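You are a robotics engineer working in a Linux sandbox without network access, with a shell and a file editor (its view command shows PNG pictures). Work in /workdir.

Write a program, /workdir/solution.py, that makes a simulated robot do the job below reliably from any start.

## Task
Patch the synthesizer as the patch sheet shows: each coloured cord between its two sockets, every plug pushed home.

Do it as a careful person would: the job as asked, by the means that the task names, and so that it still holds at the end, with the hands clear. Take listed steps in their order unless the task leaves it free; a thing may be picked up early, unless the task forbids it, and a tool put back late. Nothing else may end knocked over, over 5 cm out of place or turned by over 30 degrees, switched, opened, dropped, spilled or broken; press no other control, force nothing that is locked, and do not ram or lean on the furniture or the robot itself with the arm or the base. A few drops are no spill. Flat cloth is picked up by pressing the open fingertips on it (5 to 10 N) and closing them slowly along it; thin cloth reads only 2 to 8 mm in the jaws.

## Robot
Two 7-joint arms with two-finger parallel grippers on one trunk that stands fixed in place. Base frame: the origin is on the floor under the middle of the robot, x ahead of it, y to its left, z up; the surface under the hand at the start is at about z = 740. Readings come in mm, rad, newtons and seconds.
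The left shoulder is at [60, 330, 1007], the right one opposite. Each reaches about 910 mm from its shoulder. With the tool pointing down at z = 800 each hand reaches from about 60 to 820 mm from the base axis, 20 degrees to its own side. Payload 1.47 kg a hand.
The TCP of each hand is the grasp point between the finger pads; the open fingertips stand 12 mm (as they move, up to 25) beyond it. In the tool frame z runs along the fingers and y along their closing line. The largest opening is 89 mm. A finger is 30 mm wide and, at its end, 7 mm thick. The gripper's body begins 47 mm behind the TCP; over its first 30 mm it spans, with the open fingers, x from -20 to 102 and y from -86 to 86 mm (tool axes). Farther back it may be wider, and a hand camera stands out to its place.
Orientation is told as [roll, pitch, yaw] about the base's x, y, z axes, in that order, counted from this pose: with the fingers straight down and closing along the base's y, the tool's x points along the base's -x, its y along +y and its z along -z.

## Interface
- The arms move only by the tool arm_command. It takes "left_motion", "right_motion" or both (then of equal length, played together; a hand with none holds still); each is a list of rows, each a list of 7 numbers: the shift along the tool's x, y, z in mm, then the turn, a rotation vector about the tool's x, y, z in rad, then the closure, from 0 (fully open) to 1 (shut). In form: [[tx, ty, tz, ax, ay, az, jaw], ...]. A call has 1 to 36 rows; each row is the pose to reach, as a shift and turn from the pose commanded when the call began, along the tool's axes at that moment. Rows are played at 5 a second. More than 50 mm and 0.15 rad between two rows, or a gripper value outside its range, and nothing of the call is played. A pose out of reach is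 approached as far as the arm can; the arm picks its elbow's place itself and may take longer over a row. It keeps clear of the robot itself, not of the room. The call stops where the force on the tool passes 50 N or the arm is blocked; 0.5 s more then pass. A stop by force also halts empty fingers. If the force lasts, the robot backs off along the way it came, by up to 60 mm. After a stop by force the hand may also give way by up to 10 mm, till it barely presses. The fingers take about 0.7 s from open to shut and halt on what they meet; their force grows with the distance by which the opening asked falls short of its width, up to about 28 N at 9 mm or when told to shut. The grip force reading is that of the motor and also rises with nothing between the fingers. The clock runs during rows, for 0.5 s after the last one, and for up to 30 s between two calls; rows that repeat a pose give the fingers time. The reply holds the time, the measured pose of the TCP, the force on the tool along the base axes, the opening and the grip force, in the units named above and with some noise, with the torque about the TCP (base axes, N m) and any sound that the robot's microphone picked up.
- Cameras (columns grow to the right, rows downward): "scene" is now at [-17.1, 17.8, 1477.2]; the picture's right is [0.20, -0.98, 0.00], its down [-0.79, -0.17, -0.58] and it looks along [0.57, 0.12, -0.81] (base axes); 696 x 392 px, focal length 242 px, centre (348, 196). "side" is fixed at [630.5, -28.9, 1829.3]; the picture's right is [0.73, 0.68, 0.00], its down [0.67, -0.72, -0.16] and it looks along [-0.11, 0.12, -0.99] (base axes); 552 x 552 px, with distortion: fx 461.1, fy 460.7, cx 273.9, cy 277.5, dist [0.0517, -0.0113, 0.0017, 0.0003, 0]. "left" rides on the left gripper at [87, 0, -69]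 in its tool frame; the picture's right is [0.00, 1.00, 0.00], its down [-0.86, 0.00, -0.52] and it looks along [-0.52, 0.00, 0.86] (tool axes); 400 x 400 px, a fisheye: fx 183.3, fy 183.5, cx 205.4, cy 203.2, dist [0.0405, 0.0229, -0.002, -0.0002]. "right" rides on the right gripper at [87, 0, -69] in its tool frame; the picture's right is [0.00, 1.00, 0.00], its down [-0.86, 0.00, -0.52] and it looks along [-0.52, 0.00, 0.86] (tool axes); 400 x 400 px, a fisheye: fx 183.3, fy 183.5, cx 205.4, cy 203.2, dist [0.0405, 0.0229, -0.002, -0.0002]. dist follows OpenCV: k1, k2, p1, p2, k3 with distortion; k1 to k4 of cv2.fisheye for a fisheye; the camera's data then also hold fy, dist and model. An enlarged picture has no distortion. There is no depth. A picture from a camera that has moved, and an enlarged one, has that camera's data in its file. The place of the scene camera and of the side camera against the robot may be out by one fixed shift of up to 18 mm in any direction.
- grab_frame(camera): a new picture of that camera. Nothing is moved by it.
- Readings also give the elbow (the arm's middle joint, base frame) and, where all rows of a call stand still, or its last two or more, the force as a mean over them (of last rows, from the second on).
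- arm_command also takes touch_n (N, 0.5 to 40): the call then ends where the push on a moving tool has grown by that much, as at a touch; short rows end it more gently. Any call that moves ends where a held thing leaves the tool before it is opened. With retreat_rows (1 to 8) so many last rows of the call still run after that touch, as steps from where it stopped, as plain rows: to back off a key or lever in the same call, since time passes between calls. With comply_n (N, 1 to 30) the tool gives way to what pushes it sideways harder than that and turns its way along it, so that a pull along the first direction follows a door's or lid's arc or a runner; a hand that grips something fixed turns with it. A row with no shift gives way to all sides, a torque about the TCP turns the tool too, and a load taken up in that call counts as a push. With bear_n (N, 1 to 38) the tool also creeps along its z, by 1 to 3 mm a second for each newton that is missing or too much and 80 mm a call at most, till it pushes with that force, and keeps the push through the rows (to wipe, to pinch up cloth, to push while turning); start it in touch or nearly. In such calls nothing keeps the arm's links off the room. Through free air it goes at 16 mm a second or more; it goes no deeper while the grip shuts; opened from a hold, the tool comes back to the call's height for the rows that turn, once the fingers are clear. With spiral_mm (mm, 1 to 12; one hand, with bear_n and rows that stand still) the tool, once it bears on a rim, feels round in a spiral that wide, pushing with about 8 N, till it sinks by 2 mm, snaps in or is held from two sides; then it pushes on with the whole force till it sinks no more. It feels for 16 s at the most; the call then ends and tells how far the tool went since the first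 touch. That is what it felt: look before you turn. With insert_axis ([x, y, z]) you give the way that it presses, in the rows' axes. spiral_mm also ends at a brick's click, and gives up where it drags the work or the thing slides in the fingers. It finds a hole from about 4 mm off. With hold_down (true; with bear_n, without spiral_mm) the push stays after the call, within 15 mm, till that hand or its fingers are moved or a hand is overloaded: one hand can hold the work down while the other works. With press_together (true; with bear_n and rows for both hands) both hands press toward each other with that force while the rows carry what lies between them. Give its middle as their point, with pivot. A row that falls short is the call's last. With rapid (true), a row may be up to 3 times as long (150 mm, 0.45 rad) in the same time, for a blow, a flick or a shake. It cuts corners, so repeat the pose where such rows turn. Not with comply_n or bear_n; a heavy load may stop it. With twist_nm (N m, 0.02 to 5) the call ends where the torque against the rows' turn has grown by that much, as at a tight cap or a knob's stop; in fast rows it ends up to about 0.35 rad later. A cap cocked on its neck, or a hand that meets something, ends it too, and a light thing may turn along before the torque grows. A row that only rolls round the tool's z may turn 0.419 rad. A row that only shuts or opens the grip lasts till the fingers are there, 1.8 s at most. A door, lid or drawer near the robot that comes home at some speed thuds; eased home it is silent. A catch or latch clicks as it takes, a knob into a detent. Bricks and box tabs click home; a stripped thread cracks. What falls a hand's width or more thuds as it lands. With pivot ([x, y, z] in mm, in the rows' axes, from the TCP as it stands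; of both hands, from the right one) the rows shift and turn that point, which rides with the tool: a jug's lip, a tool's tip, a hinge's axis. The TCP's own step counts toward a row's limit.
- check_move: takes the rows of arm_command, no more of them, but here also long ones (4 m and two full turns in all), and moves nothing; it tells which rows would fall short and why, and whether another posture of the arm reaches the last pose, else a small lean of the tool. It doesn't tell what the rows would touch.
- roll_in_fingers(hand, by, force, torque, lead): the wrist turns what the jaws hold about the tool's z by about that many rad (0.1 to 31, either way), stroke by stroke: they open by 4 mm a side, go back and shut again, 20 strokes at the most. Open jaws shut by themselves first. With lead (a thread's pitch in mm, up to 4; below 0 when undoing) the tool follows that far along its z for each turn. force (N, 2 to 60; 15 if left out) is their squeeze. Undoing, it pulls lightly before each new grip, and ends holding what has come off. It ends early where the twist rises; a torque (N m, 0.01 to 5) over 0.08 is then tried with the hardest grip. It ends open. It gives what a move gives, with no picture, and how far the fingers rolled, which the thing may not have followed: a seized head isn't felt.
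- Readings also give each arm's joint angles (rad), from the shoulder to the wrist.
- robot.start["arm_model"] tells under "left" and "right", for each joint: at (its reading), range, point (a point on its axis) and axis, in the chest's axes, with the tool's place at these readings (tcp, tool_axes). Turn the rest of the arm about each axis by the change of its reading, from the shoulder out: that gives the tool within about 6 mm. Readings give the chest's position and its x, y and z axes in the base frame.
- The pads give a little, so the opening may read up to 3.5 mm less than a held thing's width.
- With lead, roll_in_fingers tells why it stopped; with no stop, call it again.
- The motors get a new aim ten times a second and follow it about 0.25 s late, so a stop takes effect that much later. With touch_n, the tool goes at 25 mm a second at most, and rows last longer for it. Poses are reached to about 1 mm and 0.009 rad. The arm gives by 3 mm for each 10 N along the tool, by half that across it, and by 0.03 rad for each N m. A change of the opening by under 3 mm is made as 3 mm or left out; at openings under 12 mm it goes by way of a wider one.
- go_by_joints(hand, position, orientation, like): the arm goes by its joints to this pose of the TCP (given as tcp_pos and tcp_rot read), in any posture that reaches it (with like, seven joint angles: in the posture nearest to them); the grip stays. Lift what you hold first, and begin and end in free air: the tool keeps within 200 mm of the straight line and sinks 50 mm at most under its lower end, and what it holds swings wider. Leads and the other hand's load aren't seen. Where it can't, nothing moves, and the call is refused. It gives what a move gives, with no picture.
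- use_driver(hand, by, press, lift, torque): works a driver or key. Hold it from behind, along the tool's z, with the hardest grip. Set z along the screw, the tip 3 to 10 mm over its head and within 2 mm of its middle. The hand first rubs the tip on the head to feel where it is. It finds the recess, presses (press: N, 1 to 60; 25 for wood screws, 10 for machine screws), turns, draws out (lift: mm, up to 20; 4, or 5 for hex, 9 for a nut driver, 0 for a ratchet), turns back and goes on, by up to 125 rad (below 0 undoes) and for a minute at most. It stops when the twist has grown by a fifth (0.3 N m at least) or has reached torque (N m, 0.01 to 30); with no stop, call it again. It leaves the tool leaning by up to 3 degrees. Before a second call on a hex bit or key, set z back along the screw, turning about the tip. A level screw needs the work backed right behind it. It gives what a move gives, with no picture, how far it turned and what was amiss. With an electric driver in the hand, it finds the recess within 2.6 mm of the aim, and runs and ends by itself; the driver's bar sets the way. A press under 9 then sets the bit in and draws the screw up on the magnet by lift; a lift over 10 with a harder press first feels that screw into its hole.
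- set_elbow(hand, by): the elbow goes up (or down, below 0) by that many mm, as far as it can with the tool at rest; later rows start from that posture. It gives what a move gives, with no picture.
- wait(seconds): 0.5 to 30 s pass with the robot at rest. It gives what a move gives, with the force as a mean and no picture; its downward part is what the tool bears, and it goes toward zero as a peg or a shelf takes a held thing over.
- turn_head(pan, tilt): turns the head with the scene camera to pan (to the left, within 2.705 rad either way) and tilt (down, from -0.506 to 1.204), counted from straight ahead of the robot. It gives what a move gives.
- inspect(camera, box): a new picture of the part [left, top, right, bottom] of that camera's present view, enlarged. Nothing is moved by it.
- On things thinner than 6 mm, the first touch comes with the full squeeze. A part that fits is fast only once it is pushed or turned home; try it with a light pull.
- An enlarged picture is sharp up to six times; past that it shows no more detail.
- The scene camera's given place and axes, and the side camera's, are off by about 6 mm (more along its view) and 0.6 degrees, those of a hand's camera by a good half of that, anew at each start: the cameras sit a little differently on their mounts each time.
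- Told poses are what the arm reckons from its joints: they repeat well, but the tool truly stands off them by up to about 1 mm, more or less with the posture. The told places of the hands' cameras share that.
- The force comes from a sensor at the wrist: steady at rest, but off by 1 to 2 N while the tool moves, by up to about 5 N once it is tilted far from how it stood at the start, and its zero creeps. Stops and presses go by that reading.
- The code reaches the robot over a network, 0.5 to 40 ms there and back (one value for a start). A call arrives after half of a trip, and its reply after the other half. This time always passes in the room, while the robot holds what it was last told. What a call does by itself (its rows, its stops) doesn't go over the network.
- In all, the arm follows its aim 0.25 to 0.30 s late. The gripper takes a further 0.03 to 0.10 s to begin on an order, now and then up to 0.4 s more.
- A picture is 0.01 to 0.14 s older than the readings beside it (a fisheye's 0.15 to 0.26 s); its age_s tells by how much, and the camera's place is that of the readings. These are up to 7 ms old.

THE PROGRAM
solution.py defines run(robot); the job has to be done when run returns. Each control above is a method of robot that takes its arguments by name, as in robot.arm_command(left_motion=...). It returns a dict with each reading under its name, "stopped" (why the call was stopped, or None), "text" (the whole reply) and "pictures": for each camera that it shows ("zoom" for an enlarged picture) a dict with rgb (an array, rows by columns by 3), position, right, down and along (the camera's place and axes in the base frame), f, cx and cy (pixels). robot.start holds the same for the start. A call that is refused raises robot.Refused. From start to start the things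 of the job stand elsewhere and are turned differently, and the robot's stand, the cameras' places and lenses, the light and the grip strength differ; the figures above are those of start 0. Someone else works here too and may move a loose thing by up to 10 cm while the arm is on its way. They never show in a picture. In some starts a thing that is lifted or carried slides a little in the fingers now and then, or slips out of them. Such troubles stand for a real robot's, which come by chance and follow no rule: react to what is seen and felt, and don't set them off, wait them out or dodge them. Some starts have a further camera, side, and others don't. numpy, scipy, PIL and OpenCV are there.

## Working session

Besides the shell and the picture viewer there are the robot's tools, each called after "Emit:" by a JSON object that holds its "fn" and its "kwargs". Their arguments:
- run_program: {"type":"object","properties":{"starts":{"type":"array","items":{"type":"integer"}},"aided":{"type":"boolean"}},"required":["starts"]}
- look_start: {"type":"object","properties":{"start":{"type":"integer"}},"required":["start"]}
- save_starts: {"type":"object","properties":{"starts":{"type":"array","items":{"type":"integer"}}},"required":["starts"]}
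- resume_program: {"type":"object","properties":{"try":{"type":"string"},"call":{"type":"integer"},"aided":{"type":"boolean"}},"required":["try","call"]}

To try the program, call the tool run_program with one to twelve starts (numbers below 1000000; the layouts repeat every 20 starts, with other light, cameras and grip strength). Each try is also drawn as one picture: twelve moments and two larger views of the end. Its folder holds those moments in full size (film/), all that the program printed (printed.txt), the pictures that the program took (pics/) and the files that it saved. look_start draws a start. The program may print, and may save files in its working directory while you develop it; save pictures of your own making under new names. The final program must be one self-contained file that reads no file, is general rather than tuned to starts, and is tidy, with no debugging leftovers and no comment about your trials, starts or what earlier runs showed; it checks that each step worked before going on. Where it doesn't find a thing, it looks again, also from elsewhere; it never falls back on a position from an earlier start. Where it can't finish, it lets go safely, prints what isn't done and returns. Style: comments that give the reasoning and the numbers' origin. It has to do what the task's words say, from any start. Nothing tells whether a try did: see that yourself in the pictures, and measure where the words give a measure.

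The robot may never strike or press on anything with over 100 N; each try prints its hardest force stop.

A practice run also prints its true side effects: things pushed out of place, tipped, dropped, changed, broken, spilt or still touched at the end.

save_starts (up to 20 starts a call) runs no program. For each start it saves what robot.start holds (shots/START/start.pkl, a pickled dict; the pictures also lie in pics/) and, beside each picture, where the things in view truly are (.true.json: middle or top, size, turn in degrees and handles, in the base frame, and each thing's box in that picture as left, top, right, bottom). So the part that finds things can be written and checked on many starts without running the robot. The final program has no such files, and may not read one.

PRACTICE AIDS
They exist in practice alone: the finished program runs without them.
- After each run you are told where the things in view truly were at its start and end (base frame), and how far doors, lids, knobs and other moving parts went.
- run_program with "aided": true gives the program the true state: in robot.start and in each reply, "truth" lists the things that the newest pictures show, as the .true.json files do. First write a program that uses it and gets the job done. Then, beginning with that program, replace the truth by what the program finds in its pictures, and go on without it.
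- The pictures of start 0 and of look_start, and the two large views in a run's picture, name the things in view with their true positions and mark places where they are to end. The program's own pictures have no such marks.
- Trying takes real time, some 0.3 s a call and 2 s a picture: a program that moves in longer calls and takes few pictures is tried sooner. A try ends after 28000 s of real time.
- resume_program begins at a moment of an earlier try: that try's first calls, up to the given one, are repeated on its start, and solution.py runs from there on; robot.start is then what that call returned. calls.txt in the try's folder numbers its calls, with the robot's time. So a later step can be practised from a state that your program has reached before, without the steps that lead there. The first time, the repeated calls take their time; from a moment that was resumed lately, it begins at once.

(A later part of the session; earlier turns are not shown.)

```bash
cd /workdir; cat src/70_task.py
```

```text
# ---------------------------------------------------------------------------------------------------- the job

MOST_STEPS = 32  # 14 plugs, and as many steps again for what goes wrong
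PIN_OPENING, BODY_OPENING = 20.0, 26.0
# A carried plug's cord may pull with 9 N: the reading drifts by 5 as the hand tilts, and 18 drag the synthesizer.
TUG = 9


class Patcher:
    """Looks, plans and plugs, one plug at a time, each time from what is seen anew."""

    def __init__(self, robot):
        self.body = Body(robot)
        self.room = self.planner = self.face = None
        self.patch = {}
        self.failures = collections.Counter()  # colour: its failed steps since one of its plugs last went home
        self.misses = []  # the places where a pinch has failed
        self.load = None  # the hand that holds a plug, its colour and its pose in the tool's axes

    def log(self, *words):  # DBG
        log(self.body, *words)  # DBG
    def truth(self, colour, near):  # DBG
        things = [t for t in self.body.reading.get("truth") or [] if t["name"] == colour + " patch plug"]  # DBG
        t = min(things, key=lambda t: np.linalg.norm(t["centre"] - near), default=None)  # DBG
        return t and ("TRUE-est", np.round(t["centre"] - near, 1).tolist(), t["yaw"], t["tilt"])  # DBG

    # ------------------------------------------------------------------------------------------------ looking

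    def park(self, hand):
        body, goal = self.body, parking(self.body.arms[hand], hand)
        if np.abs(body.joints(hand) - goal).max() > 0.3:
            body.swing(hand, goal)

    def survey(self):
        """Find the synthesizer, calibrate the cameras on its sockets, and read the sheet."""
        body = self.body
        for hand in HANDS:
            self.park(hand)
        for pan, (x, y, half) in itertools.product((0.0, 0.4, -0.4), ((620, -40, 220), (560, 0, 380))):
            body.turn_head(pan, 0.9)
            middle = np.array([x, y + 600 * pan, PANEL_Z])
            view = body.look("scene", corners(middle, half, 1.3 * half), 0)
            panel = find_panel(view, middle, half, 1.3 * half)
            if panel:
                break
        else:
            raise Trouble("the synthesizer was not found")
        view = body.look("scene", corners(panel.middle, 120, 170), 10)
        panel = find_panel(view, panel.middle, 110, 160) or panel
        self.face = print_map(view, face_grid(panel, 0, 2.0))
        sights = [("scene", view, rings_in(view, panel))]
        for hand in HANDS:
            sights += self.calibration_sights(hand, panel)
        panel, body.fix = fit_panel(sights, panel, {"scene": (12, 0.01), "left": (4, 0.006), "right": (4, 0.006)})
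        self.log("panel", panel.middle, panel.yaw, [len(s[2]) for s in sights], {k: v.round(3).tolist() for k, v in body.fix.items()})  # DBG
        table = find_table(body.look("scene", corners(np.array([700, 0, TABLE_Z]), 550, 1000), 0), panel)
        for behind, aside, half in ((260, 0, 330), (260, 0, 480), (260, 300, 330), (260, -300, 330), (450, 0, 400)):
            near = (panel.middle + behind * heading(0.0) + aside * heading(np.pi / 2)) * [1, 1, 0] + TABLE_Z * UP
            found = read_sheet(body.look("scene", [*corners(near, 60, half), near + [200, 0, 300]], 0), near)
            if found:
                break
        else:
            raise Trouble("the patch sheet could not be read")
        sheet, self.patch = found
        self.log("sheet", sheet.foot, sheet.yaw, behind, aside, half, self.patch)  # DBG
        self.room = Room(panel, sheet, table)
        self.planner = Planner(body.arms, self.room)

    def overlook(self, hand, target, height):
        """Take a hand to three poses over a target, turned by 1 rad each; it leans outward for the reach."""
        body, arm = self.body, self.body.arms[hand]
        out = azimuth(target - arm.shoulder)
        lean = np.interp(span(target - arm.shoulder), (500, 800), (0.15, 0.55))
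        frames = turn(-lean * heading(out + np.pi / 2)) @ axes(-UP, heading(out + np.array([1.0, -1.0, 0.0])))
        poses = Pose(target, frames).shifted(-height * UP)
        body.swing(hand, arm.posture(poses[0])[0])
        for i in range(3):
            body.glide(hand, poses[i], twist=0.3, settle=2)
            yield

    def calibration_sights(self, hand, panel):
        """Two views of the sockets with the hand turned between them: that tells its camera's offsets from the
        panel's."""
        sights = []
        for _ in self.overlook(hand, panel.socket(2, 2.5 - SIDE[hand]), 160):
            view = self.body.look(hand, panel.sockets(), 40)
            seen, match = track_panel(view, panel, self.face, 120, 0.3)
            rings = rings_in(view, seen) if match > 0.12 else {}
            if len(rings) >= 6:
                sights.append((hand, view, rings))
            if len(sights) == 2:
                break
        self.park(hand)
        return sights

    def locate_panel(self, reach=120):
        """Follow the synthesizer if it has moved by up to reach. Gives the picture, or None if it is not seen. Only
        the head's camera sees enough of the face to tell one column from the next. The face matches by 0.5 or more,
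        an arm in the way leaves half of that, and anything else reaches 0.1."""
        room = self.room
        view = self.body.look("scene", corners(room.panel.middle, reach + 50, reach + 130), 0)
        seen, match = track_panel(view, room.panel, self.face, reach, 0.4)
        moved = np.abs(seen.sockets() - room.panel.sockets()).max()
        self.log("track", match, moved)  # DBG
        if match < 0.22:
            return None
        if moved > 9:  # the tracking itself is good to 6 mm at the outer sockets
            room.panel = seen
        self.refine_panel("scene", view)
        return view

    def refine_panel(self, camera, view):
        rings = rings_in(view, self.room.panel)
        if len(rings) >= 5:
            self.room.panel = fit_panel([(camera, view, rings)], self.room.panel, {})[0]

    def scan(self, colours, tiles, camera="scene"):
        """The plugs of these colours that a camera sees on some tiles of the table."""
        room, found = self.room, []
        litter = {colour: [np.empty((0, 2))] for colour in colours}
        for x, y, half_x, half_y in tiles:
            grid = level_grid(np.array([x, y, TABLE_Z + BODY_R]), half_x, half_y)
            view = self.body.look(camera, corners(grid.mean((0, 1)), half_x, half_y), 30)
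            coarse = grid[::4, ::4]
            clear = (inside(room.table, coarse) > 5) & ~room.panel.hides(view, coarse, 5) & ~room.sheet.hides(view, coarse, 15)
            allowed = np.kron(clear, np.ones((4, 4), bool))[:grid.shape[0], :grid.shape[1]]
            for colour in colours:
                found += plugs_in(view, colour, grid, allowed)
                litter[colour].append(coarse[clear & (view.sample(colour_map(view, colour), coarse) > 0.5)][:, :2])
        room.litter.update({colour: np.vstack(spots) for colour, spots in litter.items()})
        plugs = []
        for plug in sorted(found, key=lambda p: -p.score):
            same = [other for other in plugs if other.colour == plug.colour]
            if len(same) < 2 and all(np.linalg.norm(other.at(-10) - plug.at(-10)) > 12 for other in same):
                plugs.append(plug)
        self.log("scan", " ".join("%s(%.0f,%.0f,%.0f|%.2f)" % (p.colour[0], *p.middle[:2], np.degrees(azimuth(p.axis)), p.score) for p in plugs))  # DBG
        return plugs

    def search(self, colours):
        """Look for plugs with the hands' cameras, which also see behind the case and under the parked arms."""
        body = self.body
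        for hand, (ahead, aside) in itertools.product(HANDS, ((-200, 130), (-120, 450), (160, 420), (200, 130))):
            spot = self.room.panel.middle + [ahead, SIDE[hand] * aside, 0]
            inward = heading(azimuth(body.arms[hand].shoulder - spot))
            pose = self.planner.raised(hand, Pose(spot + 60 * inward, axes(-UP, inward)), 1020.0)
            self.park(OTHER[hand])
            body.swing(hand, body.arms[hand].posture(pose)[0])
            body.rest()
            plan = self.choose(self.scan(colours, [(*spot[:2], 170, 190)], hand))
            if plan:
                self.park(OTHER[plan.picker])
                return plan
        return None

    def deserted(self, socket):
        """Whether a socket is empty as seen from above, from three sides. The fingertips stay over the loops."""
        place, colour = self.room.panel.socket(*socket), self.room.plugged[socket]
        hand = min(HANDS, key=lambda hand: self.planner.reach(hand, place))
        empty = all(vacant(self.body.look(hand, place, 50), colour, place) for _ in self.overlook(hand, place, 200))
        self.park(hand)
        self.log("deserted", colour, socket, empty)  # DBG
        return empty

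    def review(self):
        """Look at the synthesizer: follow it if it has moved, and strike off any plug that has left its socket.
        From the head, one plug can hide another altogether, so a hand takes a second look."""
        room = self.room
        view = self.locate_panel() or self.locate_panel(300)
        if not view:
            raise Trouble("the synthesizer is no longer seen")
        for socket, colour in list(room.plugged.items()):
            if vacant(view, colour, room.panel.socket(*socket)) and self.deserted(socket):
                print(f"A {colour} plug has left its socket.")
                self.log("LEFT", colour, socket)  # DBG
                del room.plugged[socket]

    # ------------------------------------------------------------------------------------------------ choosing

    def open_sockets(self, colour):
        return [socket for socket in self.patch[colour] if socket not in self.room.plugged]

    def fast_socket(self, colour):
        """The socket in which the cord already sits with one end, if any."""
        return next((socket for socket in self.patch[colour] if socket in self.room.plugged), None)

    def awkwardness(self, plug):
        """Cords on or beside a pin may get pinched with it, and what has failed may fail again."""
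        beside = plug.at([12, 25, 38])[:, None] + np.multiply.outer([-14, 0, 14], np.cross(plug.axis, UP))
        return (np.mean(worse(self.room.free(beside, plug.colour), 12, -8)) + 4 * self.failures[plug.colour]
                + 8 * sum(span(plug.middle - miss) < 20 for miss in self.misses)
                + worse(self.room.panel.outside(plug.at(PINCH)), 80, -40) + 10 * max(0, 0.75 - plug.score))

    def plan_for(self, plug, former=None):
        """The best way to bring this plug to a socket, or else nearer to that; None if there is none. A picker that
        is already there by a former plan stays as it is, unless that is much worse."""
        room, planner = self.room, self.planner
        fast, sockets = self.fast_socket(plug.colour), self.open_sockets(plug.colour)
        planner.whim = 3.0 * min(self.failures[plug.colour], 3)
        picks = [pick for hand in HANDS if planner.reach(hand, plug.at(PINCH)) < 800
                 for pick in planner.picks(hand, plug, bool(fast))]
        for pick in picks:
            pick.cost += 8 * bool(former and (pick.picker, pick.facing) != (former.picker, former.facing))
        options = []
        for socket in sockets if picks else ():
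            if fast:
                way, cost = azimuth(room.panel.socket(*fast) - room.panel.socket(*socket)), 0
            else:
                way, cost = planner.landing(socket, next(s for s in sockets if s != socket), plug.colour)
            for pick in picks:
                reach = planner.reach(OTHER[pick.picker], room.panel.socket(*socket))
                if reach < 800:
                    options.append((pick.cost + cost + worse(reach, 660, 850), cost, pick, socket, way))
        plans = []
        for _, cost, pick, socket, way in sorted(options, key=lambda option: option[0]):
            plan = planner.transfer(pick, plug, socket, room.anchor(fast) if fast else None, way)
            if plan:
                plan.cost += cost
                plans.append(plan)
                if plan.cost < 8 + planner.whim:
                    return plan
        if min((plan.cost for plan in plans), default=NO_WAY) > 15 + planner.whim:
            way = planner.landing(fast, sockets[0], plug.colour)[0] if fast else None
            for pick in picks:
                path, cost = planner.laying(pick.picker, pick.lift[-1], pick.lifted, pinched(pick.grasp, plug, 0.0),
                                            plug.colour, fast, way)
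                if cost < NO_WAY:
                    plans.append(Plan(**{**vars(pick), "cost": pick.cost + cost + 15 + planner.whim}, plug=plug,
                                      socket=None, roll=0.0, lay=path))
        return min(plans, key=lambda plan: plan.cost, default=None)

    def choose(self, plugs):
        """The plan for the plug that had best come next, or None. Standing plugs bar the way to the rows behind them,
        and a cord lies over the sockets between its ends; so the back rows come first, and then the short cords."""

        def rank(plug):
            first, second = self.patch[plug.colour]
            length = span(self.room.panel.socket(*first) - self.room.panel.socket(*second))
            return 25 * max(first[0], second[0]) + length / 10 + self.awkwardness(plug)

        plans = []
        for plug in sorted(plugs, key=rank):
            if len(plans) == 4 or any(plan.cost < rank(plug) + 10 for plan in plans):
                break
            plan = self.plan_for(plug)
            if plan:
                plan.cost += rank(plug)
                plans.append(plan)
        return min(plans, key=lambda plan: plan.cost, default=None)

    # ------------------------------------------------------------------------------------------------ handling

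    def examine(self, plan):
        """The plan's plug as the picker's camera sees it from two sides."""
        body, hand, plug = self.body, plan.picker, plan.plug
        if body.pose(hand).stride(plan.grasp, 150, 0.6) > 1:
            body.swing(hand, plan.above)
        views = []
        for pose in viewpoints(plan.grasp, plan.facing):
            body.move(hand, pose, opening=PIN_OPENING, settle=2)
            views.append(body.look(hand, plug.at([TAIL - 20, TIP]), 35))
        grid = level_grid(plug.at(-10), 40, 40)
        near = [seen for view in views for seen in plugs_in(view, plug.colour, grid, True)]
        if not near:
            raise Trouble(f"the {plug.colour} plug is no longer where it lay")
        plug = min(near, key=lambda seen: np.linalg.norm(seen.at(-10) - plug.at(-10)) - 20 * cord_side(views[0], seen))
        across = unit(np.cross(UP, plug.axis))
        plug = fit_plug(views, plug, [2 * plug.axis, 2 * across, 5 * UP], [0.06 * across, 0.2 * UP])
        self.log("examine", plug.middle, plug.axis, plug.score, "moved", plug.middle - plan.plug.middle, self.truth(plug.colour, plug.middle))  # DBG
< truncated lines 269-394 >
...e(hand) - zero)[2]
            if push > 5:
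                self.nudge(-min(0.5 * push, 7), zero)
        return snapped and self.depth() > deepest - 1

    def shove(self, zero):
        """Press a plug that sticks half way by the back of its body, with the jaws shut round the strain relief:
        that gives it 38 N, where the grip on the body slides at 25. If it still sticks, take its body again."""
        body, (hand, colour, held) = self.body, self.load
        stuck, depth = body.pose(hand), self.depth()
        body.grip(hand, PIN_OPENING)
        body.move(hand, stuck + 27 * UP, step=10, settle=1)  # the fingertips end 7 mm behind the body
        body.grip(hand, 10)
        body.glide(hand, stuck + 12 * UP, step=3, touch_n=3)
        width = body.grip(hand, 0)
        self.load = hand, colour, body.pose(hand).inverse() @ stuck @ held
        self.log("shove", width, self.depth(), (body.pose(hand).place - stuck.place)[2], body.force(hand))  # DBG
        if width > PIN_R and self.press(zero, 38):
            return True
        sunk = self.depth() - depth
        body.grip(hand, PIN_OPENING)
        body.look(hand, self.room.panel.middle * UP + stuck.place * [1, 1, 0], 50)  # DBG
        body.glide(hand, stuck + -sunk * UP, step=5, settle=1, touch_n=10)
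        body.grip(hand, 0)
        self.load = hand, colour, body.pose(hand).inverse() @ (stuck + -sunk * UP) @ held
        self.log("regrip", body.width(hand), (body.pose(hand).place - stuck.place)[2] + sunk)  # DBG
        if width < PIN_R or abs(body.width(hand) - 2 * BODY_R) > 1.5:
            self.draw(-25, zero)
            raise Trouble(f"the {colour} plug does not sit straight in the jaws")
        return False

    def draw(self, depth, zero):
        """Draw the held plug back to that depth."""
        for _ in range(20):
            if self.depth() <= depth:
                return
            self.nudge(-4, zero)
        raise Trouble(f"the {self.load[1]} plug does not come out")

    def over(self, place, height, yaw):
        """The tool's pose that holds the plug's tip so high over a place."""
        return upright(place, height, yaw) @ self.load[2].inverse()

    def sight(self, plan, aside):
        """Come down to the plan's socket, by way of a place beside it, and tell where the camera sees it."""
        body, room, (hand, colour, _) = self.body, self.room, self.load
        self.holding(BODY_R)
        self.locate_panel()
        self.refine_panel(hand, body.look(hand, room.panel.socket(*plan.socket), 90))
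        place = room.panel.socket(*plan.socket)
        body.move(hand, self.over(place + aside, -self.depth(), plan.yaw), self.over(place + aside, 14, plan.yaw),
                  self.over(place, 14, plan.yaw), step=15, settle=2)
        view = body.look(hand, [place, place + 50 * UP], 16)
        ring = ring_centre(view, place, 7)
        self.log("ring", ring if ring is None else (view.on_plane(ring, place) - place) @ body.pose(hand).axes)  # DBG
        return place if ring is None else view.on_plane(ring, place)

    def brush(self, place, yaw):
        """Push cords away from a socket with the held plug's pin, in strokes from its middle outward; they stay bent
        the way they are pushed. 20 mm keep clear of the knobs and of the next plugs."""
        body, hand = self.body, self.load[0]
        middle = self.over(place, 2.5, yaw)
        body.glide(hand, middle, step=4, touch_n=3)
        for way in heading(yaw + np.arange(8) * 3 * np.pi / 4):
            stopped = body.glide(hand, middle + 20 * way, step=5, touch_n=2.5)
            self.log("brush", np.degrees(wrap(azimuth(way) - yaw)), stopped, span(body.pose(hand).place - middle.place))  # DBG
            body.move(hand, middle, step=10)
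        body.move(hand, self.over(place, 14, yaw), step=6, settle=2)  # DBG
        body.look(hand, [place, place + 50 * UP], 35)  # DBG

    def seat(self, place, yaw):
        """Feel the held plug into the socket at place and push it home. If that fails it is drawn out again."""
        body, hand = self.body, self.load[0]
        clear = 7
        # The jaws centre the plug along y, so most of the error that is left lies along x.
        for x, y in ((0, 0), (-3.5, 0), (3.5, 0), (0, 3), (0, -3), (-7, 0), (7, 0)):
            aim = place + x * heading(yaw) + y * heading(yaw + np.pi / 2)
            body.move(hand, self.over(aim, clear, yaw), step=6, settle=2)
            if not x and not y: self.log("aligned", body.force(hand), self.truth(self.load[1], (body.pose(hand) @ self.load[2]).place))  # DBG
            zero = body.force(hand)
            stopped = body.glide(hand, self.over(aim, -10, yaw), step=2, touch_n=3)
            self.log("feel", x, y, stopped, self.depth(), body.force(hand))  # DBG
            if self.press(zero, 22) or (self.depth() > 12 and self.shove(zero)):
                self.log("in", self.depth(), body.force(hand), self.truth(self.load[1], place + 5 * UP))  # DBG
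                return True
            stuck = self.depth()
            # A tip that stops short of 12 mm may in truth stand on the panel, the plug having slid in the jaws.
            clear = 3 - (stuck if stuck <= 12 else 0)
            self.draw(-clear, zero)
            if stuck > 12:
                break
        return False

    def insert(self, plan):
        """Carry the plug to its socket and push it home. What keeps a plug out is a cord that gets under its
        shoulder. That is brushed away; should it have been hooked on the way, or lie on the wrong side of the pin,
        the plug is also lifted clear and comes down again from one side after the other."""
        body, room, (hand, colour, held) = self.body, self.room, self.load
        place = room.panel.socket(*plan.socket)
        vias = [via @ held.inverse() for via in plan.vias]
        if body.glide(hand, *vias, self.over(place, plan.height, plan.yaw), step=15, touch_n=7):
            body.look("scene", body.pose(hand).place, 150)  # DBG
            body.move(hand, self.over(place, 60, plan.yaw), step=15, touch_n=7)
        body.rest()
        self.log("hover", body.width(hand), body.force(hand), body.joints(hand))  # DBG
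        for attempt, (x, y) in enumerate(((0, 0), (0, 0), (0, 0), (16, 0), (-16, 0), (0, 16), (0, -16))):
            if attempt > 1:
                # Lifted over 60 mm, a cord's first plug drags the other one toward the case; that is a last resort.
                height = plan.top if attempt > 3 else max(plan.height, 60)
                body.glide(hand, self.over(place, height, plan.yaw), step=10, touch_n=5)
                body.rest()
            if attempt != 1:
                place = self.sight(plan, x * heading(plan.yaw) + y * heading(plan.yaw + np.pi / 2))
            if attempt:
                self.brush(place, plan.yaw)
            if self.seat(place, plan.yaw):
                room.plugged[plan.socket] = colour
                self.let_go(hand)
                return
            self.log("AGAIN")  # DBG
        body.glide(hand, self.over(place, max(plan.height, 60), plan.yaw), *vias[::-1], step=15, touch_n=7)
        raise Trouble(f"the {colour} plug did not go home")

    def unplug(self, socket):
        """Take a cord out again whose free plug cannot be got at, and lay it out on the table. Another cord may lie
        over the plug and stop the fingers, or get between the jaws; the next try then comes from another side."""
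        body, room, planner, colour = self.body, self.room, self.planner, self.room.plugged[socket]
        planner.whim = 3.0 * min(self.failures[colour] - 1, 3)
        hand, yaw, lean = planner.extraction(socket)
        held = grip_pose(lean).inverse()

        def over(height):
            return upright(room.panel.socket(*socket), height, yaw) @ held.inverse()

        body.swing(hand, body.arms[hand].posture(planner.raised(hand, over(120), 990.0))[0])
        body.move(hand, over(60), opening=40, settle=2)
        self.refine_panel(hand, body.look(hand, room.panel.socket(*socket), 90))
        body.move(hand, over(25), step=15)
        body.grip(hand, BODY_OPENING)
        body.move(hand, over(BODY_FRONT - TIP), step=5, settle=2, touch_n=10)
        zero = body.force(hand)
        width = body.grip(hand, 0)
        self.log("regrip", width, body.force(hand))  # DBG
        if width < 2 * BODY_R - 1.5:
            raise Trouble(f"the fingers missed the standing {colour} plug")
        self.load = hand, colour, held
        del room.plugged[socket]
        self.draw(-3, zero)
        if body.glide(hand, over(60), planner.raised(hand, over(60), DANGLE_Z), step=10, touch_n=6):
            body.move(hand, over(60), step=15)
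            if self.seat(room.panel.socket(*socket), yaw):
                room.plugged[socket] = colour
                self.let_go(hand)
            raise Trouble(f"the {colour} plug is held back by a cord")
        self.put_down()

    def lay(self, *path):
        """Lay the held plug down at the end of the path, or let it go where its cord comes taut."""
        body, hand = self.body, self.load[0]
        if not body.glide(hand, *path[:-1], step=15, touch_n=TUG):
            body.glide(hand, path[-1], step=5, touch_n=4)
        self.let_go(hand)

    def put_down(self):
        """Lay the held plug where it can be picked up again."""
        body, (hand, colour, held) = self.body, self.load
        fast = self.fast_socket(colour)
        way = self.planner.landing(fast, self.open_sockets(colour)[0], colour)[0] if fast else None
        self.lay(*self.planner.laying(hand, body.pose(hand), body.joints(hand), held, colour, fast, way)[0])

    def rise(self, hand, *path):
        """Take a hand along a path out of the cords. A loop can catch on the ledge behind a finger; 5 N may then pull
        a plug out and 20 N lift the synthesizer. So the hand stops at 4 N, gives slack, steps aside and goes on."""
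        body, start = self.body, self.body.pose(hand)
        zero = body.force(hand)
        for attempt in range(14):
            stopped = body.glide(hand, *path, step=10, touch_n=4 + attempt // 2)
            if not stopped or "fell short" in stopped:
                return
            pose, pull = body.pose(hand), body.force(hand) - zero
            self.log("SNAG", attempt, pose.place, pull, pull @ pose.axes)  # DBG
            body.look("scene", pose.place - 30 * UP, 130)  # DBG
            body.look(hand, pose.point([0, 0, -10]), 100)  # DBG
            # A plug's own cord leaves the hand on the side away from the camera, so that side is left first.
            way = heading(azimuth(pose.x) + np.pi * (attempt % 2) + 0.8 * (attempt // 2))
            slack = pose + min(25.0, max(0.0, pose.place[2] - min(start.place[2], 870))) * -UP
            body.glide(hand, slack, step=10)
            body.glide(hand, slack + (45 + 5 * attempt) * way, step=10, touch_n=4)
            path = body.pose(hand) + (path[-1].place - body.pose(hand).place) * UP, path[-1]
        raise Trouble(f"the {hand} hand is caught in a cord")

    def let_go(self, hand):
        """Open, go straight off whatever the hand is at, then up and away."""
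        body = self.body
        if self.load and self.load[0] == hand:
            self.load = None
        if body.opening[hand] < PIN_OPENING:
            body.grip(hand, BODY_OPENING)
        if np.abs(body.joints(hand) - parking(body.arms[hand], hand)).max() > 0.3:
            clear = body.pose(hand).shifted(-60 * UP)
            self.rise(hand, clear, self.planner.raised(hand, clear, max(990.0, clear.place[2])))
            self.park(hand)

    def recover(self):
        """After a trouble: the empty hands go away, and a plug that is still held is laid on the table."""
        body = self.body
        if self.load and body.width(self.load[0]) < 3:
            self.load = None
        for _ in range(3):
            try:
                for hand in sorted(HANDS, key=lambda hand: body.pose(hand).z[2]):
                    if not self.load or hand != self.load[0]:
                        self.let_go(hand)
                if self.load:
                    self.put_down()
                return
            except Trouble as trouble:
                print("While clearing the hands:", trouble)
        raise Trouble("the hands could not be cleared")

    def step(self, colours):
        """Bring one plug to its socket, or nearer to that. A cord that is begun is finished first."""
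        room = self.room
        begun = next((colour for colour in colours if self.fast_socket(colour)), None)
        if begun:
            x, y, _ = room.panel.socket(*self.fast_socket(begun))
            plan = self.failures[begun] < 3 and self.choose(self.scan([begun], [(x - 50, y, 240, 280)]))
            if not plan:
                self.failures[begun] += 1
                self.log("UNPLUG", begun)  # DBG
                self.unplug(self.fast_socket(begun))
                return
        else:
            x, y, _ = room.panel.middle
            tiles = [(x + dx, y + dy, 170, 250) for dx in (-170, 130) for dy in (-460, 0, 460) if dx < 0 or dy]
            plan = self.choose(self.scan(colours, tiles)) or self.search(colours)
            if not plan:
                self.failures.update(3 * colours)
                raise Trouble("no plug was seen within reach")
        colour = plan.plug.colour
        self.failures[colour] += 1
        self.misses.append(plan.plug.middle)
        plan = self.close_in(plan)
        self.pick(plan)
        if plan.socket:
            self.hand_over(plan)
            self.insert(plan)
            self.failures[colour] = 0
        else:
            self.lift(plan)
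            self.lay(*plan.lay)
        self.misses.pop()

    def report(self):
        missing = [colour for colour in self.patch if self.open_sockets(colour)]
        if missing or not self.patch:
            print("Not patched:", ", ".join(missing) or "any cord")
        else:
            print(f"All {len(self.patch)} cords are patched.")

    def work(self):
        if not self.room:  # DBG
            self.survey()
        for steps_left in range(MOST_STEPS, -1, -1):
            self.keep()  # DBG
            self.review()
            colours = [colour for colour in self.patch if self.open_sockets(colour) and self.failures[colour] < 8]
            if not colours or not steps_left:
                return
            try:
                self.step(colours)
            except Trouble as trouble:
                print("Trying again:", trouble)
                self.log("TROUBLE", str(trouble))  # DBG
                self.body.look("scene", self.room.panel.middle + -100 * heading(0.0), 400)  # DBG
                self.recover()


def run(robot):
    patcher = Patcher(robot)
    try:
        patcher.work()
    except Trouble as trouble:
        print("Giving up:", trouble)
    patcher.report()
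```

```bash
cd /workdir; sed -n 265,398p src/70_task.py
```

```text
        plug = min(near, key=lambda seen: np.linalg.norm(seen.at(-10) - plug.at(-10)) - 20 * cord_side(views[0], seen))
        across = unit(np.cross(UP, plug.axis))
        plug = fit_plug(views, plug, [2 * plug.axis, 2 * across, 5 * UP], [0.06 * across, 0.2 * UP])
        self.log("examine", plug.middle, plug.axis, plug.score, "moved", plug.middle - plan.plug.middle, self.truth(plug.colour, plug.middle))  # DBG
        if plug.score < 0.55:
            raise Trouble(f"the {plug.colour} plug is not seen clearly")
        return plug

    def close_in(self, plan):
        """Bring the picker over the plug, and plan anew from what it sees there."""
        for _ in range(3):
            self.log("PLAN", plan.plug.colour, plan.socket, plan.picker, "c%.1f f%d" % (plan.cost, plan.facing))  # DBG
            former, plan = plan, self.plan_for(self.examine(plan), plan)
            if not plan:
                raise Trouble(f"the {former.plug.colour} plug lies where no hand can take it")
            if plan.picker != former.picker:
                self.let_go(former.picker)
            elif plan.grasp.stride(former.grasp, 25, 0.6) < 1:
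                self.log("plan", plan.socket, "c%.1f" % plan.cost, plan.grasp.z, *((plan.meeting.place, np.degrees(azimuth(plan.meeting.z)), plan.roll, plan.lean, np.degrees(wrap(plan.yaw)), plan.height, 'tw', np.degrees(plan.twist)) if plan.socket else ()))  # DBG
                return plan
        raise Trouble(f"the {plan.plug.colour} plug is seen differently each time")

    def holding(self, radius):
        """Check by the jaws' width that they hold the plug's part of that radius; the pads give by up to 1 mm."""
        hand, colour, _ = self.load
        width = self.body.width(hand)
        if not 2 * radius - 1.5 < width < 2 * radius + 1:
            raise Trouble(f"the {hand} hand holds {width:.1f} mm, not the {colour} plug's {2 * radius:.1f}")

    def rake(self, plan):
        """Push a cord that lies across a plug's pin away past its tip. The fingers come down astride its body."""
        body, hand, way = self.body, plan.picker, heading(azimuth(plan.plug.axis))
        start = plan.grasp + -35 * way
        body.move(hand, plan.grasp + 25 * UP, start + 25 * UP, opening=BODY_OPENING, step=20, settle=1)
        body.glide(hand, start + -2 * UP, step=4, touch_n=3)
        self.log("rake", body.pose(hand).place - start.place)  # DBG
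        body.glide(hand, body.pose(hand) + 60 * way, step=5, touch_n=5)
        body.move(hand, body.pose(hand) + 25 * UP, opening=PIN_OPENING, step=20)
        body.look(hand, plan.plug.at([TAIL, TIP + 40]), 40)  # DBG

    def pick(self, plan):
        """Pinch the plug's pin. The fingers feel for the table, since the arm knows its height only to 1 mm. If one
        of them lands on a pin or cord, they try again a little to either side, and once more after raking."""
        body, hand, plug = self.body, plan.picker, plan.plug
        for attempt, aside in enumerate((0, 5, -5, 0)):
            if attempt == 3:
                self.rake(plan)
            grasp = plan.grasp.shifted([0, aside, 0])
            body.move(hand, body.pose(hand).shifted(-abs(aside) * UP), grasp.shifted(-20 * UP), step=20, settle=1)
            stopped = body.glide(hand, grasp + -2 * UP, step=4, touch_n=3)
            self.log("down", stopped, body.pose(hand).place - grasp.place, body.force(hand))  # DBG
            if body.pose(hand).place[2] < grasp.place[2] + 2:
                break
        else:
            raise Trouble(f"the fingers met something beside the {plug.colour} plug")
        width = body.grip(hand, 0)
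        self.log("pinch", width, body.force(hand))  # DBG
        self.load = hand, plug.colour, pinched(body.pose(hand), plug, plan.roll)
        try:
            self.holding(PIN_R)
        except Trouble:
            self.let_go(hand)
            raise

    def lift(self, plan, *path):
        """Lift the pinched plug and go on along the path. If its cord holds it back, it is put where it lay."""
        body, (hand, colour, _) = self.body, self.load
        if body.glide(hand, *plan.lift, *path, step=15, touch_n=TUG):
            if body.width(hand) > PIN_R:
                self.lay(plan.grasp + 45 * UP, plan.grasp)
            raise Trouble(f"the {colour} plug could not be carried off")
        self.holding(PIN_R)

    def hand_over(self, plan):
        """Offer the plug, and take it by the body with the other hand."""
        body, (picker, colour, held) = self.body, self.load
        setter = OTHER[picker]
        self.lift(plan, plan.meeting @ held.inverse())
        self.log("offered", body.width(picker), body.force(picker), body.joints(picker))  # DBG
        body.swing(setter, plan.wait)
        pose = body.pose(picker) @ held
        body.move(setter, *approach(pose, plan.lean)[:2], opening=40, step=25, settle=2)
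        view = body.look(setter, pose.point(np.outer([TAIL, TIP], UP)), 22)
        # The picker's jaws leave the plug free only in their own plane, which this camera faces.
        free = np.cross(body.pose(picker).y, pose.z)
        seen = fit_plug([view], Plug(colour, pose.place, pose.z), [3 * free, 4 * pose.z], [0.1 * free])
        self.log("offer seen", (seen.middle - pose.place) @ pose.axes, seen.axis @ pose.axes, seen.score, self.truth(colour, seen.middle))  # DBG
        if seen.score < 0.45:
            raise Trouble(f"the {colour} plug is not seen in the {picker} hand")
        pose = Pose(seen.middle, axes(seen.axis, pose.x))
        body.move(setter, *approach(pose, plan.lean)[2:], step=12, settle=1)
        width = body.grip(setter, 0)
        self.log("grip", width, body.force(setter), body.force(picker))  # DBG
        if not 2 * BODY_R - 1.5 < width < 2 * BODY_R + 1:
            raise Trouble(f"the fingers closed to {width:.1f} mm, which is not the {colour} plug's body")
        held = body.pose(setter).inverse() @ pose
        self.load = setter, colour, Pose(held.place * [1, 0, 1], axes(held.z * [1, 0, 1], held.x * [1, 0, 1]))
        body.grip(picker, BODY_OPENING)
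        body.move(picker, *withdrawal(body.pose(picker)))
        self.park(picker)

    def depth(self):
        """How far the held plug's tip is under the panel's face."""
        hand, _, held = self.load
        return PANEL_Z - (self.body.pose(hand) @ held).point(TIP * UP)[2]

    def nudge(self, down, zero):
        """A short step along the socket that also gives way to the side force, which counts from zero. An arm that
        pushes bends outward with half that force, and the wedged pin then needs 30 N instead of 10. The arm gives by
        about 0.7 mm for each newton; half of that keeps the correction from swinging."""
        body, hand = self.body, self.load[0]
        aside = 0.35 * (body.force(hand) - zero) * [1, 1, 0]
        body.glide(hand, body.pose(hand) + (aside - down * UP), step=5, settle=2)
        self.log("  nudge", down, self.depth(), body.force(hand) - zero)  # DBG

    def press(self, zero, most):
        """Press the held plug down with up to most N till it has snapped and sinks no more; False if it sticks. On
        the rim, 8 N let its round tip slide in from 3 mm off. A cord under its shoulder stops it at 26 mm; from 29 N
        on that cord is squashed till the plug snaps, but it springs back afterward, so the push stays under that."""
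        body, hand = self.body, self.load[0]
        stalls, snapped = 0, False
        while stalls < 3.5 and self.depth() < 38:
            before, push = self.depth(), (body.force(hand) - zero)[2]
            lack = min(most, 8 if before < 8 else 20 if snapped else 24 if before > 25 else most) - push
            self.nudge(np.clip(0.6 * lack, 0, 4), zero)
            stalls = 0 if self.depth() > before + 0.4 else stalls + (2 if snapped else 1 if lack < 4 else 0.3)
            snapped = snapped or "snap" in body.reading["text"]
        deepest = self.depth()
        for _ in range(5):
            push = (body.force(hand) - zero)[2]
            if push > 5:
                self.nudge(-min(0.5 * push, 7), zero)
        return snapped and self.depth() > deepest - 1
```

```bash
cd /workdir; cat src/00_head.py src/55_body.py src/58_room.py
```

```text
"""Patch the synthesizer as its patch sheet shows.

A plug lies flat but has to go in upright, between other plugs, so it is handed over: one hand (the picker) pinches
the pin and turns the plug tip down; the other (the setter) takes the body from behind, closing at right angles to
the picker, which centres the plug both ways, and pushes it into the socket until it snaps.
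Lengths are in mm and angles in rad, in the base frame unless said otherwise.
"""
import collections
import copy
import re  # DBG
import functools
import itertools
from types import SimpleNamespace as Plan

import cv2
import numpy as np
from scipy import ndimage, optimize, spatial
from scipy.spatial.transform import Rotation

TABLE_Z = 740.0                   # the table top, from the task's description
PANEL_Z = 790.0                   # the synthesizer's case is 50 mm high; the hand cameras refine this
ROW_PITCH, COL_PITCH = 37.0, 46.0  # 3 x 6 sockets, measured with the hand cameras; row 0 is at the back, column 0 left
SOCKETS = [(row, col) for row in range(3) for col in range(6)]
RING_R = 8.3                      # a socket shows as a dark hole in a grey ring
CASE = (-62.0, 110.0, 152.0)      # the case's front, back and half width, from the middle of the sockets

# A plug along its axis, counted from its middle toward the tip: strain relief, body, pin.
TAIL, BODY_BACK, BODY_FRONT, TIP = -35.0, -25.0, 5.0, 35.0
BODY_R, PIN_R = 7.0, 3.2

UP = np.array([0.0, 0.0, 1.0])
HANDS = ("left", "right")
OTHER = {"left": "right", "right": "left"}
SIDE = {"left": 1.0, "right": -1.0}


class Trouble(Exception):
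    """A step did not work; the message says what was seen or felt."""


# ---------------------------------------------------------------------------------------------------- geometry

def unit(v):
    v = np.asarray(v, float)
    return v / np.linalg.norm(v, axis=-1, keepdims=True)


def heading(angle):
    return np.stack([np.cos(angle), np.sin(angle), np.zeros_like(angle, float)], -1)


def azimuth(v):
    return np.arctan2(v[..., 1], v[..., 0])


def span(v):
    """The level length of vectors."""
    return np.hypot(v[..., 0], v[..., 1])


def wrap(angle):
    return (angle + np.pi) % (2 * np.pi) - np.pi


def turn(vector):
    """The matrix of a rotation vector."""
    return Rotation.from_rotvec(np.array(vector, float)).as_matrix()


def rotvec(matrix):
    return Rotation.from_matrix(np.array(matrix)).as_rotvec()


def flip(matrix):
    return np.swapaxes(matrix, -1, -2)


def axes(z, x):
    """Axes as columns, with z as given and x as near to the given one as it can be."""
    z, x = np.broadcast_arrays(unit(z), x)
    x = unit(x - z * np.sum(x * z, -1, keepdims=True))
    return np.stack([x, np.cross(z, x), z], -1)


def choices(*values):
    """Every combination of the values, as one array for each."""
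    return [grid.ravel() for grid in np.meshgrid(*values, indexing="ij")]


class Pose:
    """A place and three axes (as columns), or a whole array of them. a @ b is b, given in a's axes, in the base's."""

    def __init__(self, place, frame):
        shape = np.broadcast_shapes(np.shape(place)[:-1], np.shape(frame)[:-2])
        self.place = np.broadcast_to(np.asarray(place, float), (*shape, 3))
        self.axes = np.broadcast_to(frame, (*shape, 3, 3))
        self.x, self.y, self.z = np.moveaxis(self.axes, -1, 0)

    def __getitem__(self, index):
        return Pose(self.place[index], self.axes[index])

    def __matmul__(self, other):
        return Pose(self.point(other.place), self.axes @ other.axes)

    def __add__(self, shift):
        return Pose(self.place + shift, self.axes)

    def point(self, local):
        return self.place + (self.axes @ np.asarray(local, float)[..., None])[..., 0]

    def shifted(self, local):
        return Pose(self.point(local), self.axes)

    def inverse(self):
        return Pose(-(flip(self.axes) @ self.place[..., None])[..., 0], flip(self.axes))

    def toward(self, end, share):
        """The pose that lies that share of the way to end."""
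        return Pose(self.place + share * (end.place - self.place),
                    self.axes @ turn(share * rotvec(flip(self.axes) @ end.axes)))

    def stride(self, end, step, twist):
        """How many steps of so many mm and rad it takes to end."""
        return max(np.linalg.norm(end.place - self.place, axis=-1).max() / step,
                   np.linalg.norm(rotvec(flip(self.axes) @ end.axes), axis=-1).max() / twist)


def distance_to_segment(points, start, end):
    share = np.clip((points - start) @ (end - start) / np.sum((end - start) ** 2), 0, 1)
    return np.linalg.norm(points - start - share[..., None] * (end - start), axis=-1)


# ---------------------------------------------------------------------------------------------------- the robot

TOOL_AT_ZERO = np.diag([-1.0, 1.0, -1.0])  # the tool's axes at roll = pitch = yaw = 0
FULL_OPENING = 89.0
LENS = Pose([87, 0, -69], axes([-0.516, 0, 0.857], np.array([0, 1, 0])))  # a hand's camera, from the description


def log(body, *words):  # DBG
    print("%6.1f" % body.reading["t"], *[np.round(w, 2) if isinstance(w, (float, np.ndarray)) else w[:17] if isinstance(w, str) and w.startswith("stopped") else w for w in words], file=open("log.txt", "a"), flush=True)  # DBG
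class Body:
    """The robot's controls in terms of poses."""

    def __init__(self, robot):
        self.robot, self.reading = robot, robot.start
        chest = np.array(robot.start["chest position"])
        self.arms = {hand: Arm(robot.start["arm_model"][hand], chest) for hand in HANDS}
        self.opening = {hand: FULL_OPENING for hand in HANDS}
        self.lenses = {name: robot.start["pictures"][name] for name in ("scene", *HANDS)}
        self.fix = {name: np.zeros(6) for name in self.lenses}

    def pose(self, hand):
        return Pose(self.reading[hand + "_tcp_pos"],
                    Rotation.from_euler("xyz", self.reading[hand + "_tcp_rot"]).as_matrix() @ TOOL_AT_ZERO)

    def joints(self, hand):
        return np.array(self.reading[hand + "_joint angles"])

    def width(self, hand):
        return self.reading[hand + "_gripper_width"]

    def force(self, hand):
        return np.array(self.reading[hand + "_contact_force"])

    def rest(self, seconds=0.5):
        self.reading = self.robot.wait(seconds=seconds)

    def play(self, hand, poses, **options):
        """One call with a row for each pose. Rows count from the pose last commanded, which is the measured one
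        only in free air; giving poses as offsets from the measured one keeps whatever push there is."""
        closure = 1 - self.opening[hand] / FULL_OPENING
        offsets = [self.pose(hand).inverse() @ pose for pose in poses]
        rows = [[*offset.place.tolist(), *rotvec(offset.axes).tolist(), closure] for offset in offsets]
        try:
            self.reading = self.robot.arm_command(**{hand + "_motion": rows}, **options)
        except self.robot.Refused as refusal:
            raise Trouble(f"the {hand} hand's move was refused ({refusal})") from refusal
        if "heard" in self.reading["text"] or np.linalg.norm(self.force(hand)) > 8 and not options: log(self, "   note", hand, self.force(hand), re.findall("heard.*", self.reading["text"]))  # DBG
        return self.reading["stopped"]

    def glide(self, hand, *poses, step=40.0, twist=0.12, opening=None, settle=0, **options):
        """Go through the poses in straight lines, easing in and out. Returns why it was stopped, if it was."""
        if opening is not None:
            self.opening[hand] = float(opening)
        path = [self.pose(hand), *poses]
        ends = np.cumsum([0] + [max(a.stride(b, step, twist), 1e-6) for a, b in zip(path, path[1:])])
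        count = int(np.ceil(ends[-1] + (1 if ends[-1] > 2 else 0)))
        pace = np.ones(count)
        pace[[0, -1]] = 0.5
        rows = []
        for at in ends[-1] * np.cumsum(pace) / pace.sum():
            leg = min(int(np.searchsorted(ends, at)), len(poses)) - 1
            rows.append(path[leg].toward(path[leg + 1], (at - ends[leg]) / (ends[leg + 1] - ends[leg])))
        rows += rows[-1:] * settle
        # The rows of one call turn by less than half a turn, so that their rotation vectors never wrap.
        for part in np.array_split(np.arange(len(rows)), -(-len(rows) // min(36, int(2.9 / twist)))):
            stopped = self.play(hand, [rows[i] for i in part], **options)
            if stopped or self.pose(hand).stride(rows[part[-1]], 12, 0.08) > 1:
                self.log_stop(hand, stopped, rows[part[-1]], options)  # DBG
                return stopped or "it fell short"
        return None
    def log_stop(self, hand, stopped, goal, options):  # DBG
        if not stopped or options.get("touch_n", 0) != 3: log(self, "stop", hand, options.get("touch_n"), self.pose(hand).place, self.pose(hand).place - goal.place, self.force(hand), " " + str(stopped)[11:80], *([] if stopped else [self.joints(hand)]))  # DBG

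    def move(self, hand, *poses, **options):
        """A glide that has to arrive."""
        stopped = self.glide(hand, *poses, **options)
        if stopped:
            raise Trouble(f"the {hand} hand did not get where it was sent ({stopped[:70]})")

    def grip(self, hand, opening):
        self.opening[hand] = float(opening)
        self.play(hand, [self.pose(hand)])
        return self.width(hand)

    def swing(self, hand, q):
        """Go by the joints to a posture."""
        tool = self.arms[hand].forward(q)[0]
        angles = Rotation.from_matrix(tool.axes @ TOOL_AT_ZERO).as_euler("xyz")
        try:
            self.reading = self.robot.go_by_joints(hand=hand, position=tool.place.tolist(),
                                                   orientation=angles.tolist(), like=q.tolist())
        except self.robot.Refused as refusal:
            raise Trouble(f"the {hand} arm found no way ({refusal})") from refusal
        if self.reading["stopped"]:
            raise Trouble(f"the {hand} arm was stopped ({self.reading['stopped']})")

    def turn_head(self, pan, tilt):
        self.reading = self.robot.turn_head(pan=pan, tilt=tilt)
        self.lenses["scene"] = self.robot.grab_frame(camera="scene")["pictures"]["scene"]

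    def camera(self, name):
        """A camera's pose before calibration. A hand's is reckoned from the tool's pose, so that what it sees is
        placed exactly relative to the tool; the place that the pictures tell strays by 0.7 mm from that."""
        if name == "scene":
            lens = self.lenses[name]
            return Pose(lens["position"], np.column_stack([lens["right"], lens["down"], lens["along"]]))
        return self.pose(name) @ LENS

    def look(self, name, points, margin):
        """An enlarged picture that holds the points with margin mm around them."""
        lens, camera = self.lenses[name], self.camera(name)
        local = camera.inverse().point(np.atleast_2d(points))
        if name == "scene":
            flat, depth = local[:, :2] / local[:, 2:], local[:, 2:]
        else:  # a fisheye: the distance from the picture's centre goes with the angle
            aside = np.linalg.norm(local[:, :2], axis=1, keepdims=True) + 1e-6
            angle = np.arctan2(aside, local[:, 2:])
            flat = local[:, :2] / aside * angle * (1 + lens["dist"][0] * angle ** 2 + lens["dist"][1] * angle ** 4)
            depth = np.linalg.norm(local, axis=1, keepdims=True)
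        pixels, room = [lens["cx"], lens["cy"]] + lens["f"] * flat, lens["f"] * margin / depth
        size = np.array(lens["rgb"].shape[1::-1])
        box = [*np.clip((pixels - room).min(0), 0, size - 20), *np.clip((pixels + room).max(0), 20, size)]
        picture = self.robot.inspect(camera=name, box=[float(b) for b in box])["pictures"]["zoom"]
        return View(picture, camera.place, camera.axes).fixed(self.fix[name])


# ---------------------------------------------------------------------------------------------------- the room

class Room:
    """What is known of the table and the things on it."""

    def __init__(self, panel, sheet, table):
        self.panel, self.sheet, self.table = panel, sheet, table
        self.plugged = {}  # socket: colour
        self.litter = {}   # colour: the points of the table where that cord was last seen

    def floor(self, point):
        return PANEL_Z if self.panel.outside(point) < 0 else TABLE_Z

    def anchor(self, socket):
        """Where the cord of a plug in this socket can first bend."""
        return self.panel.socket(*socket) + (BODY_FRONT - TAIL + 25) * UP

    def free(self, points, but):
        """The level distance from the points to the nearest lying cord of any colour but one, up to 200 mm."""
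        spots = np.vstack([[[1e4, 1e4]], *(spots for colour, spots in self.litter.items() if colour != but)])
        return np.minimum(spatial.cKDTree(spots).query(points[..., :2])[0], 200)

    def hurdle(self, socket, way):
        """How high the tip of a cord's first plug is carried to a socket. Plugs stand 40 mm high, but the lower it
        comes in, from the heading way, the less the other one is dragged after it."""
        place = self.panel.socket(*socket)
        near = [distance_to_segment(self.panel.socket(*s), place, place + 200 * heading(way)) for s in self.plugged]
        return 60.0 if min(near, default=99) < 26 else 30.0

    def crowding(self, balls):
        """The cost of an arm's nearness to the table, the case, its plugs, the sheet and the robot's trunk."""
        height, aside = balls[..., 2], self.panel.outside(balls)
        behind = (balls - self.panel.middle) @ self.panel.back > 1.5 * ROW_PITCH  # there the knobs stand, 20 mm high
        hard = np.minimum(height - TABLE_Z, np.hypot(np.maximum(aside, 0), np.maximum(height - PANEL_Z - 20 * behind, 0)))
        for socket in self.plugged:
            place = self.panel.socket(*socket)
            hard = np.minimum(hard, distance_to_segment(balls, place, place + 25 * UP) + 2)
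        trunk = (balls[..., 0] - BALL_R)[..., :len(HAND_BALLS)].min(-1)
        # The fingers' ball has to come close. For the rest of the arm, the cords that arch over the panel count too.
        arches = np.hypot(np.maximum(aside + 20, 0), np.maximum(height - PANEL_Z - 90, 0)) - BALL_R
        return (worse((hard - BALL_R)[..., 0], 5, -10) + worse((hard - BALL_R)[..., 1:].min(-1), 22, -8)
                + worse((self.sheet.distance(balls) - BALL_R).min(-1), 50, 10) + worse(trunk, 170, 90)
                + bool(self.plugged) * np.clip(-arches[..., 3:].min(-1) / 15, 0, 3))
```

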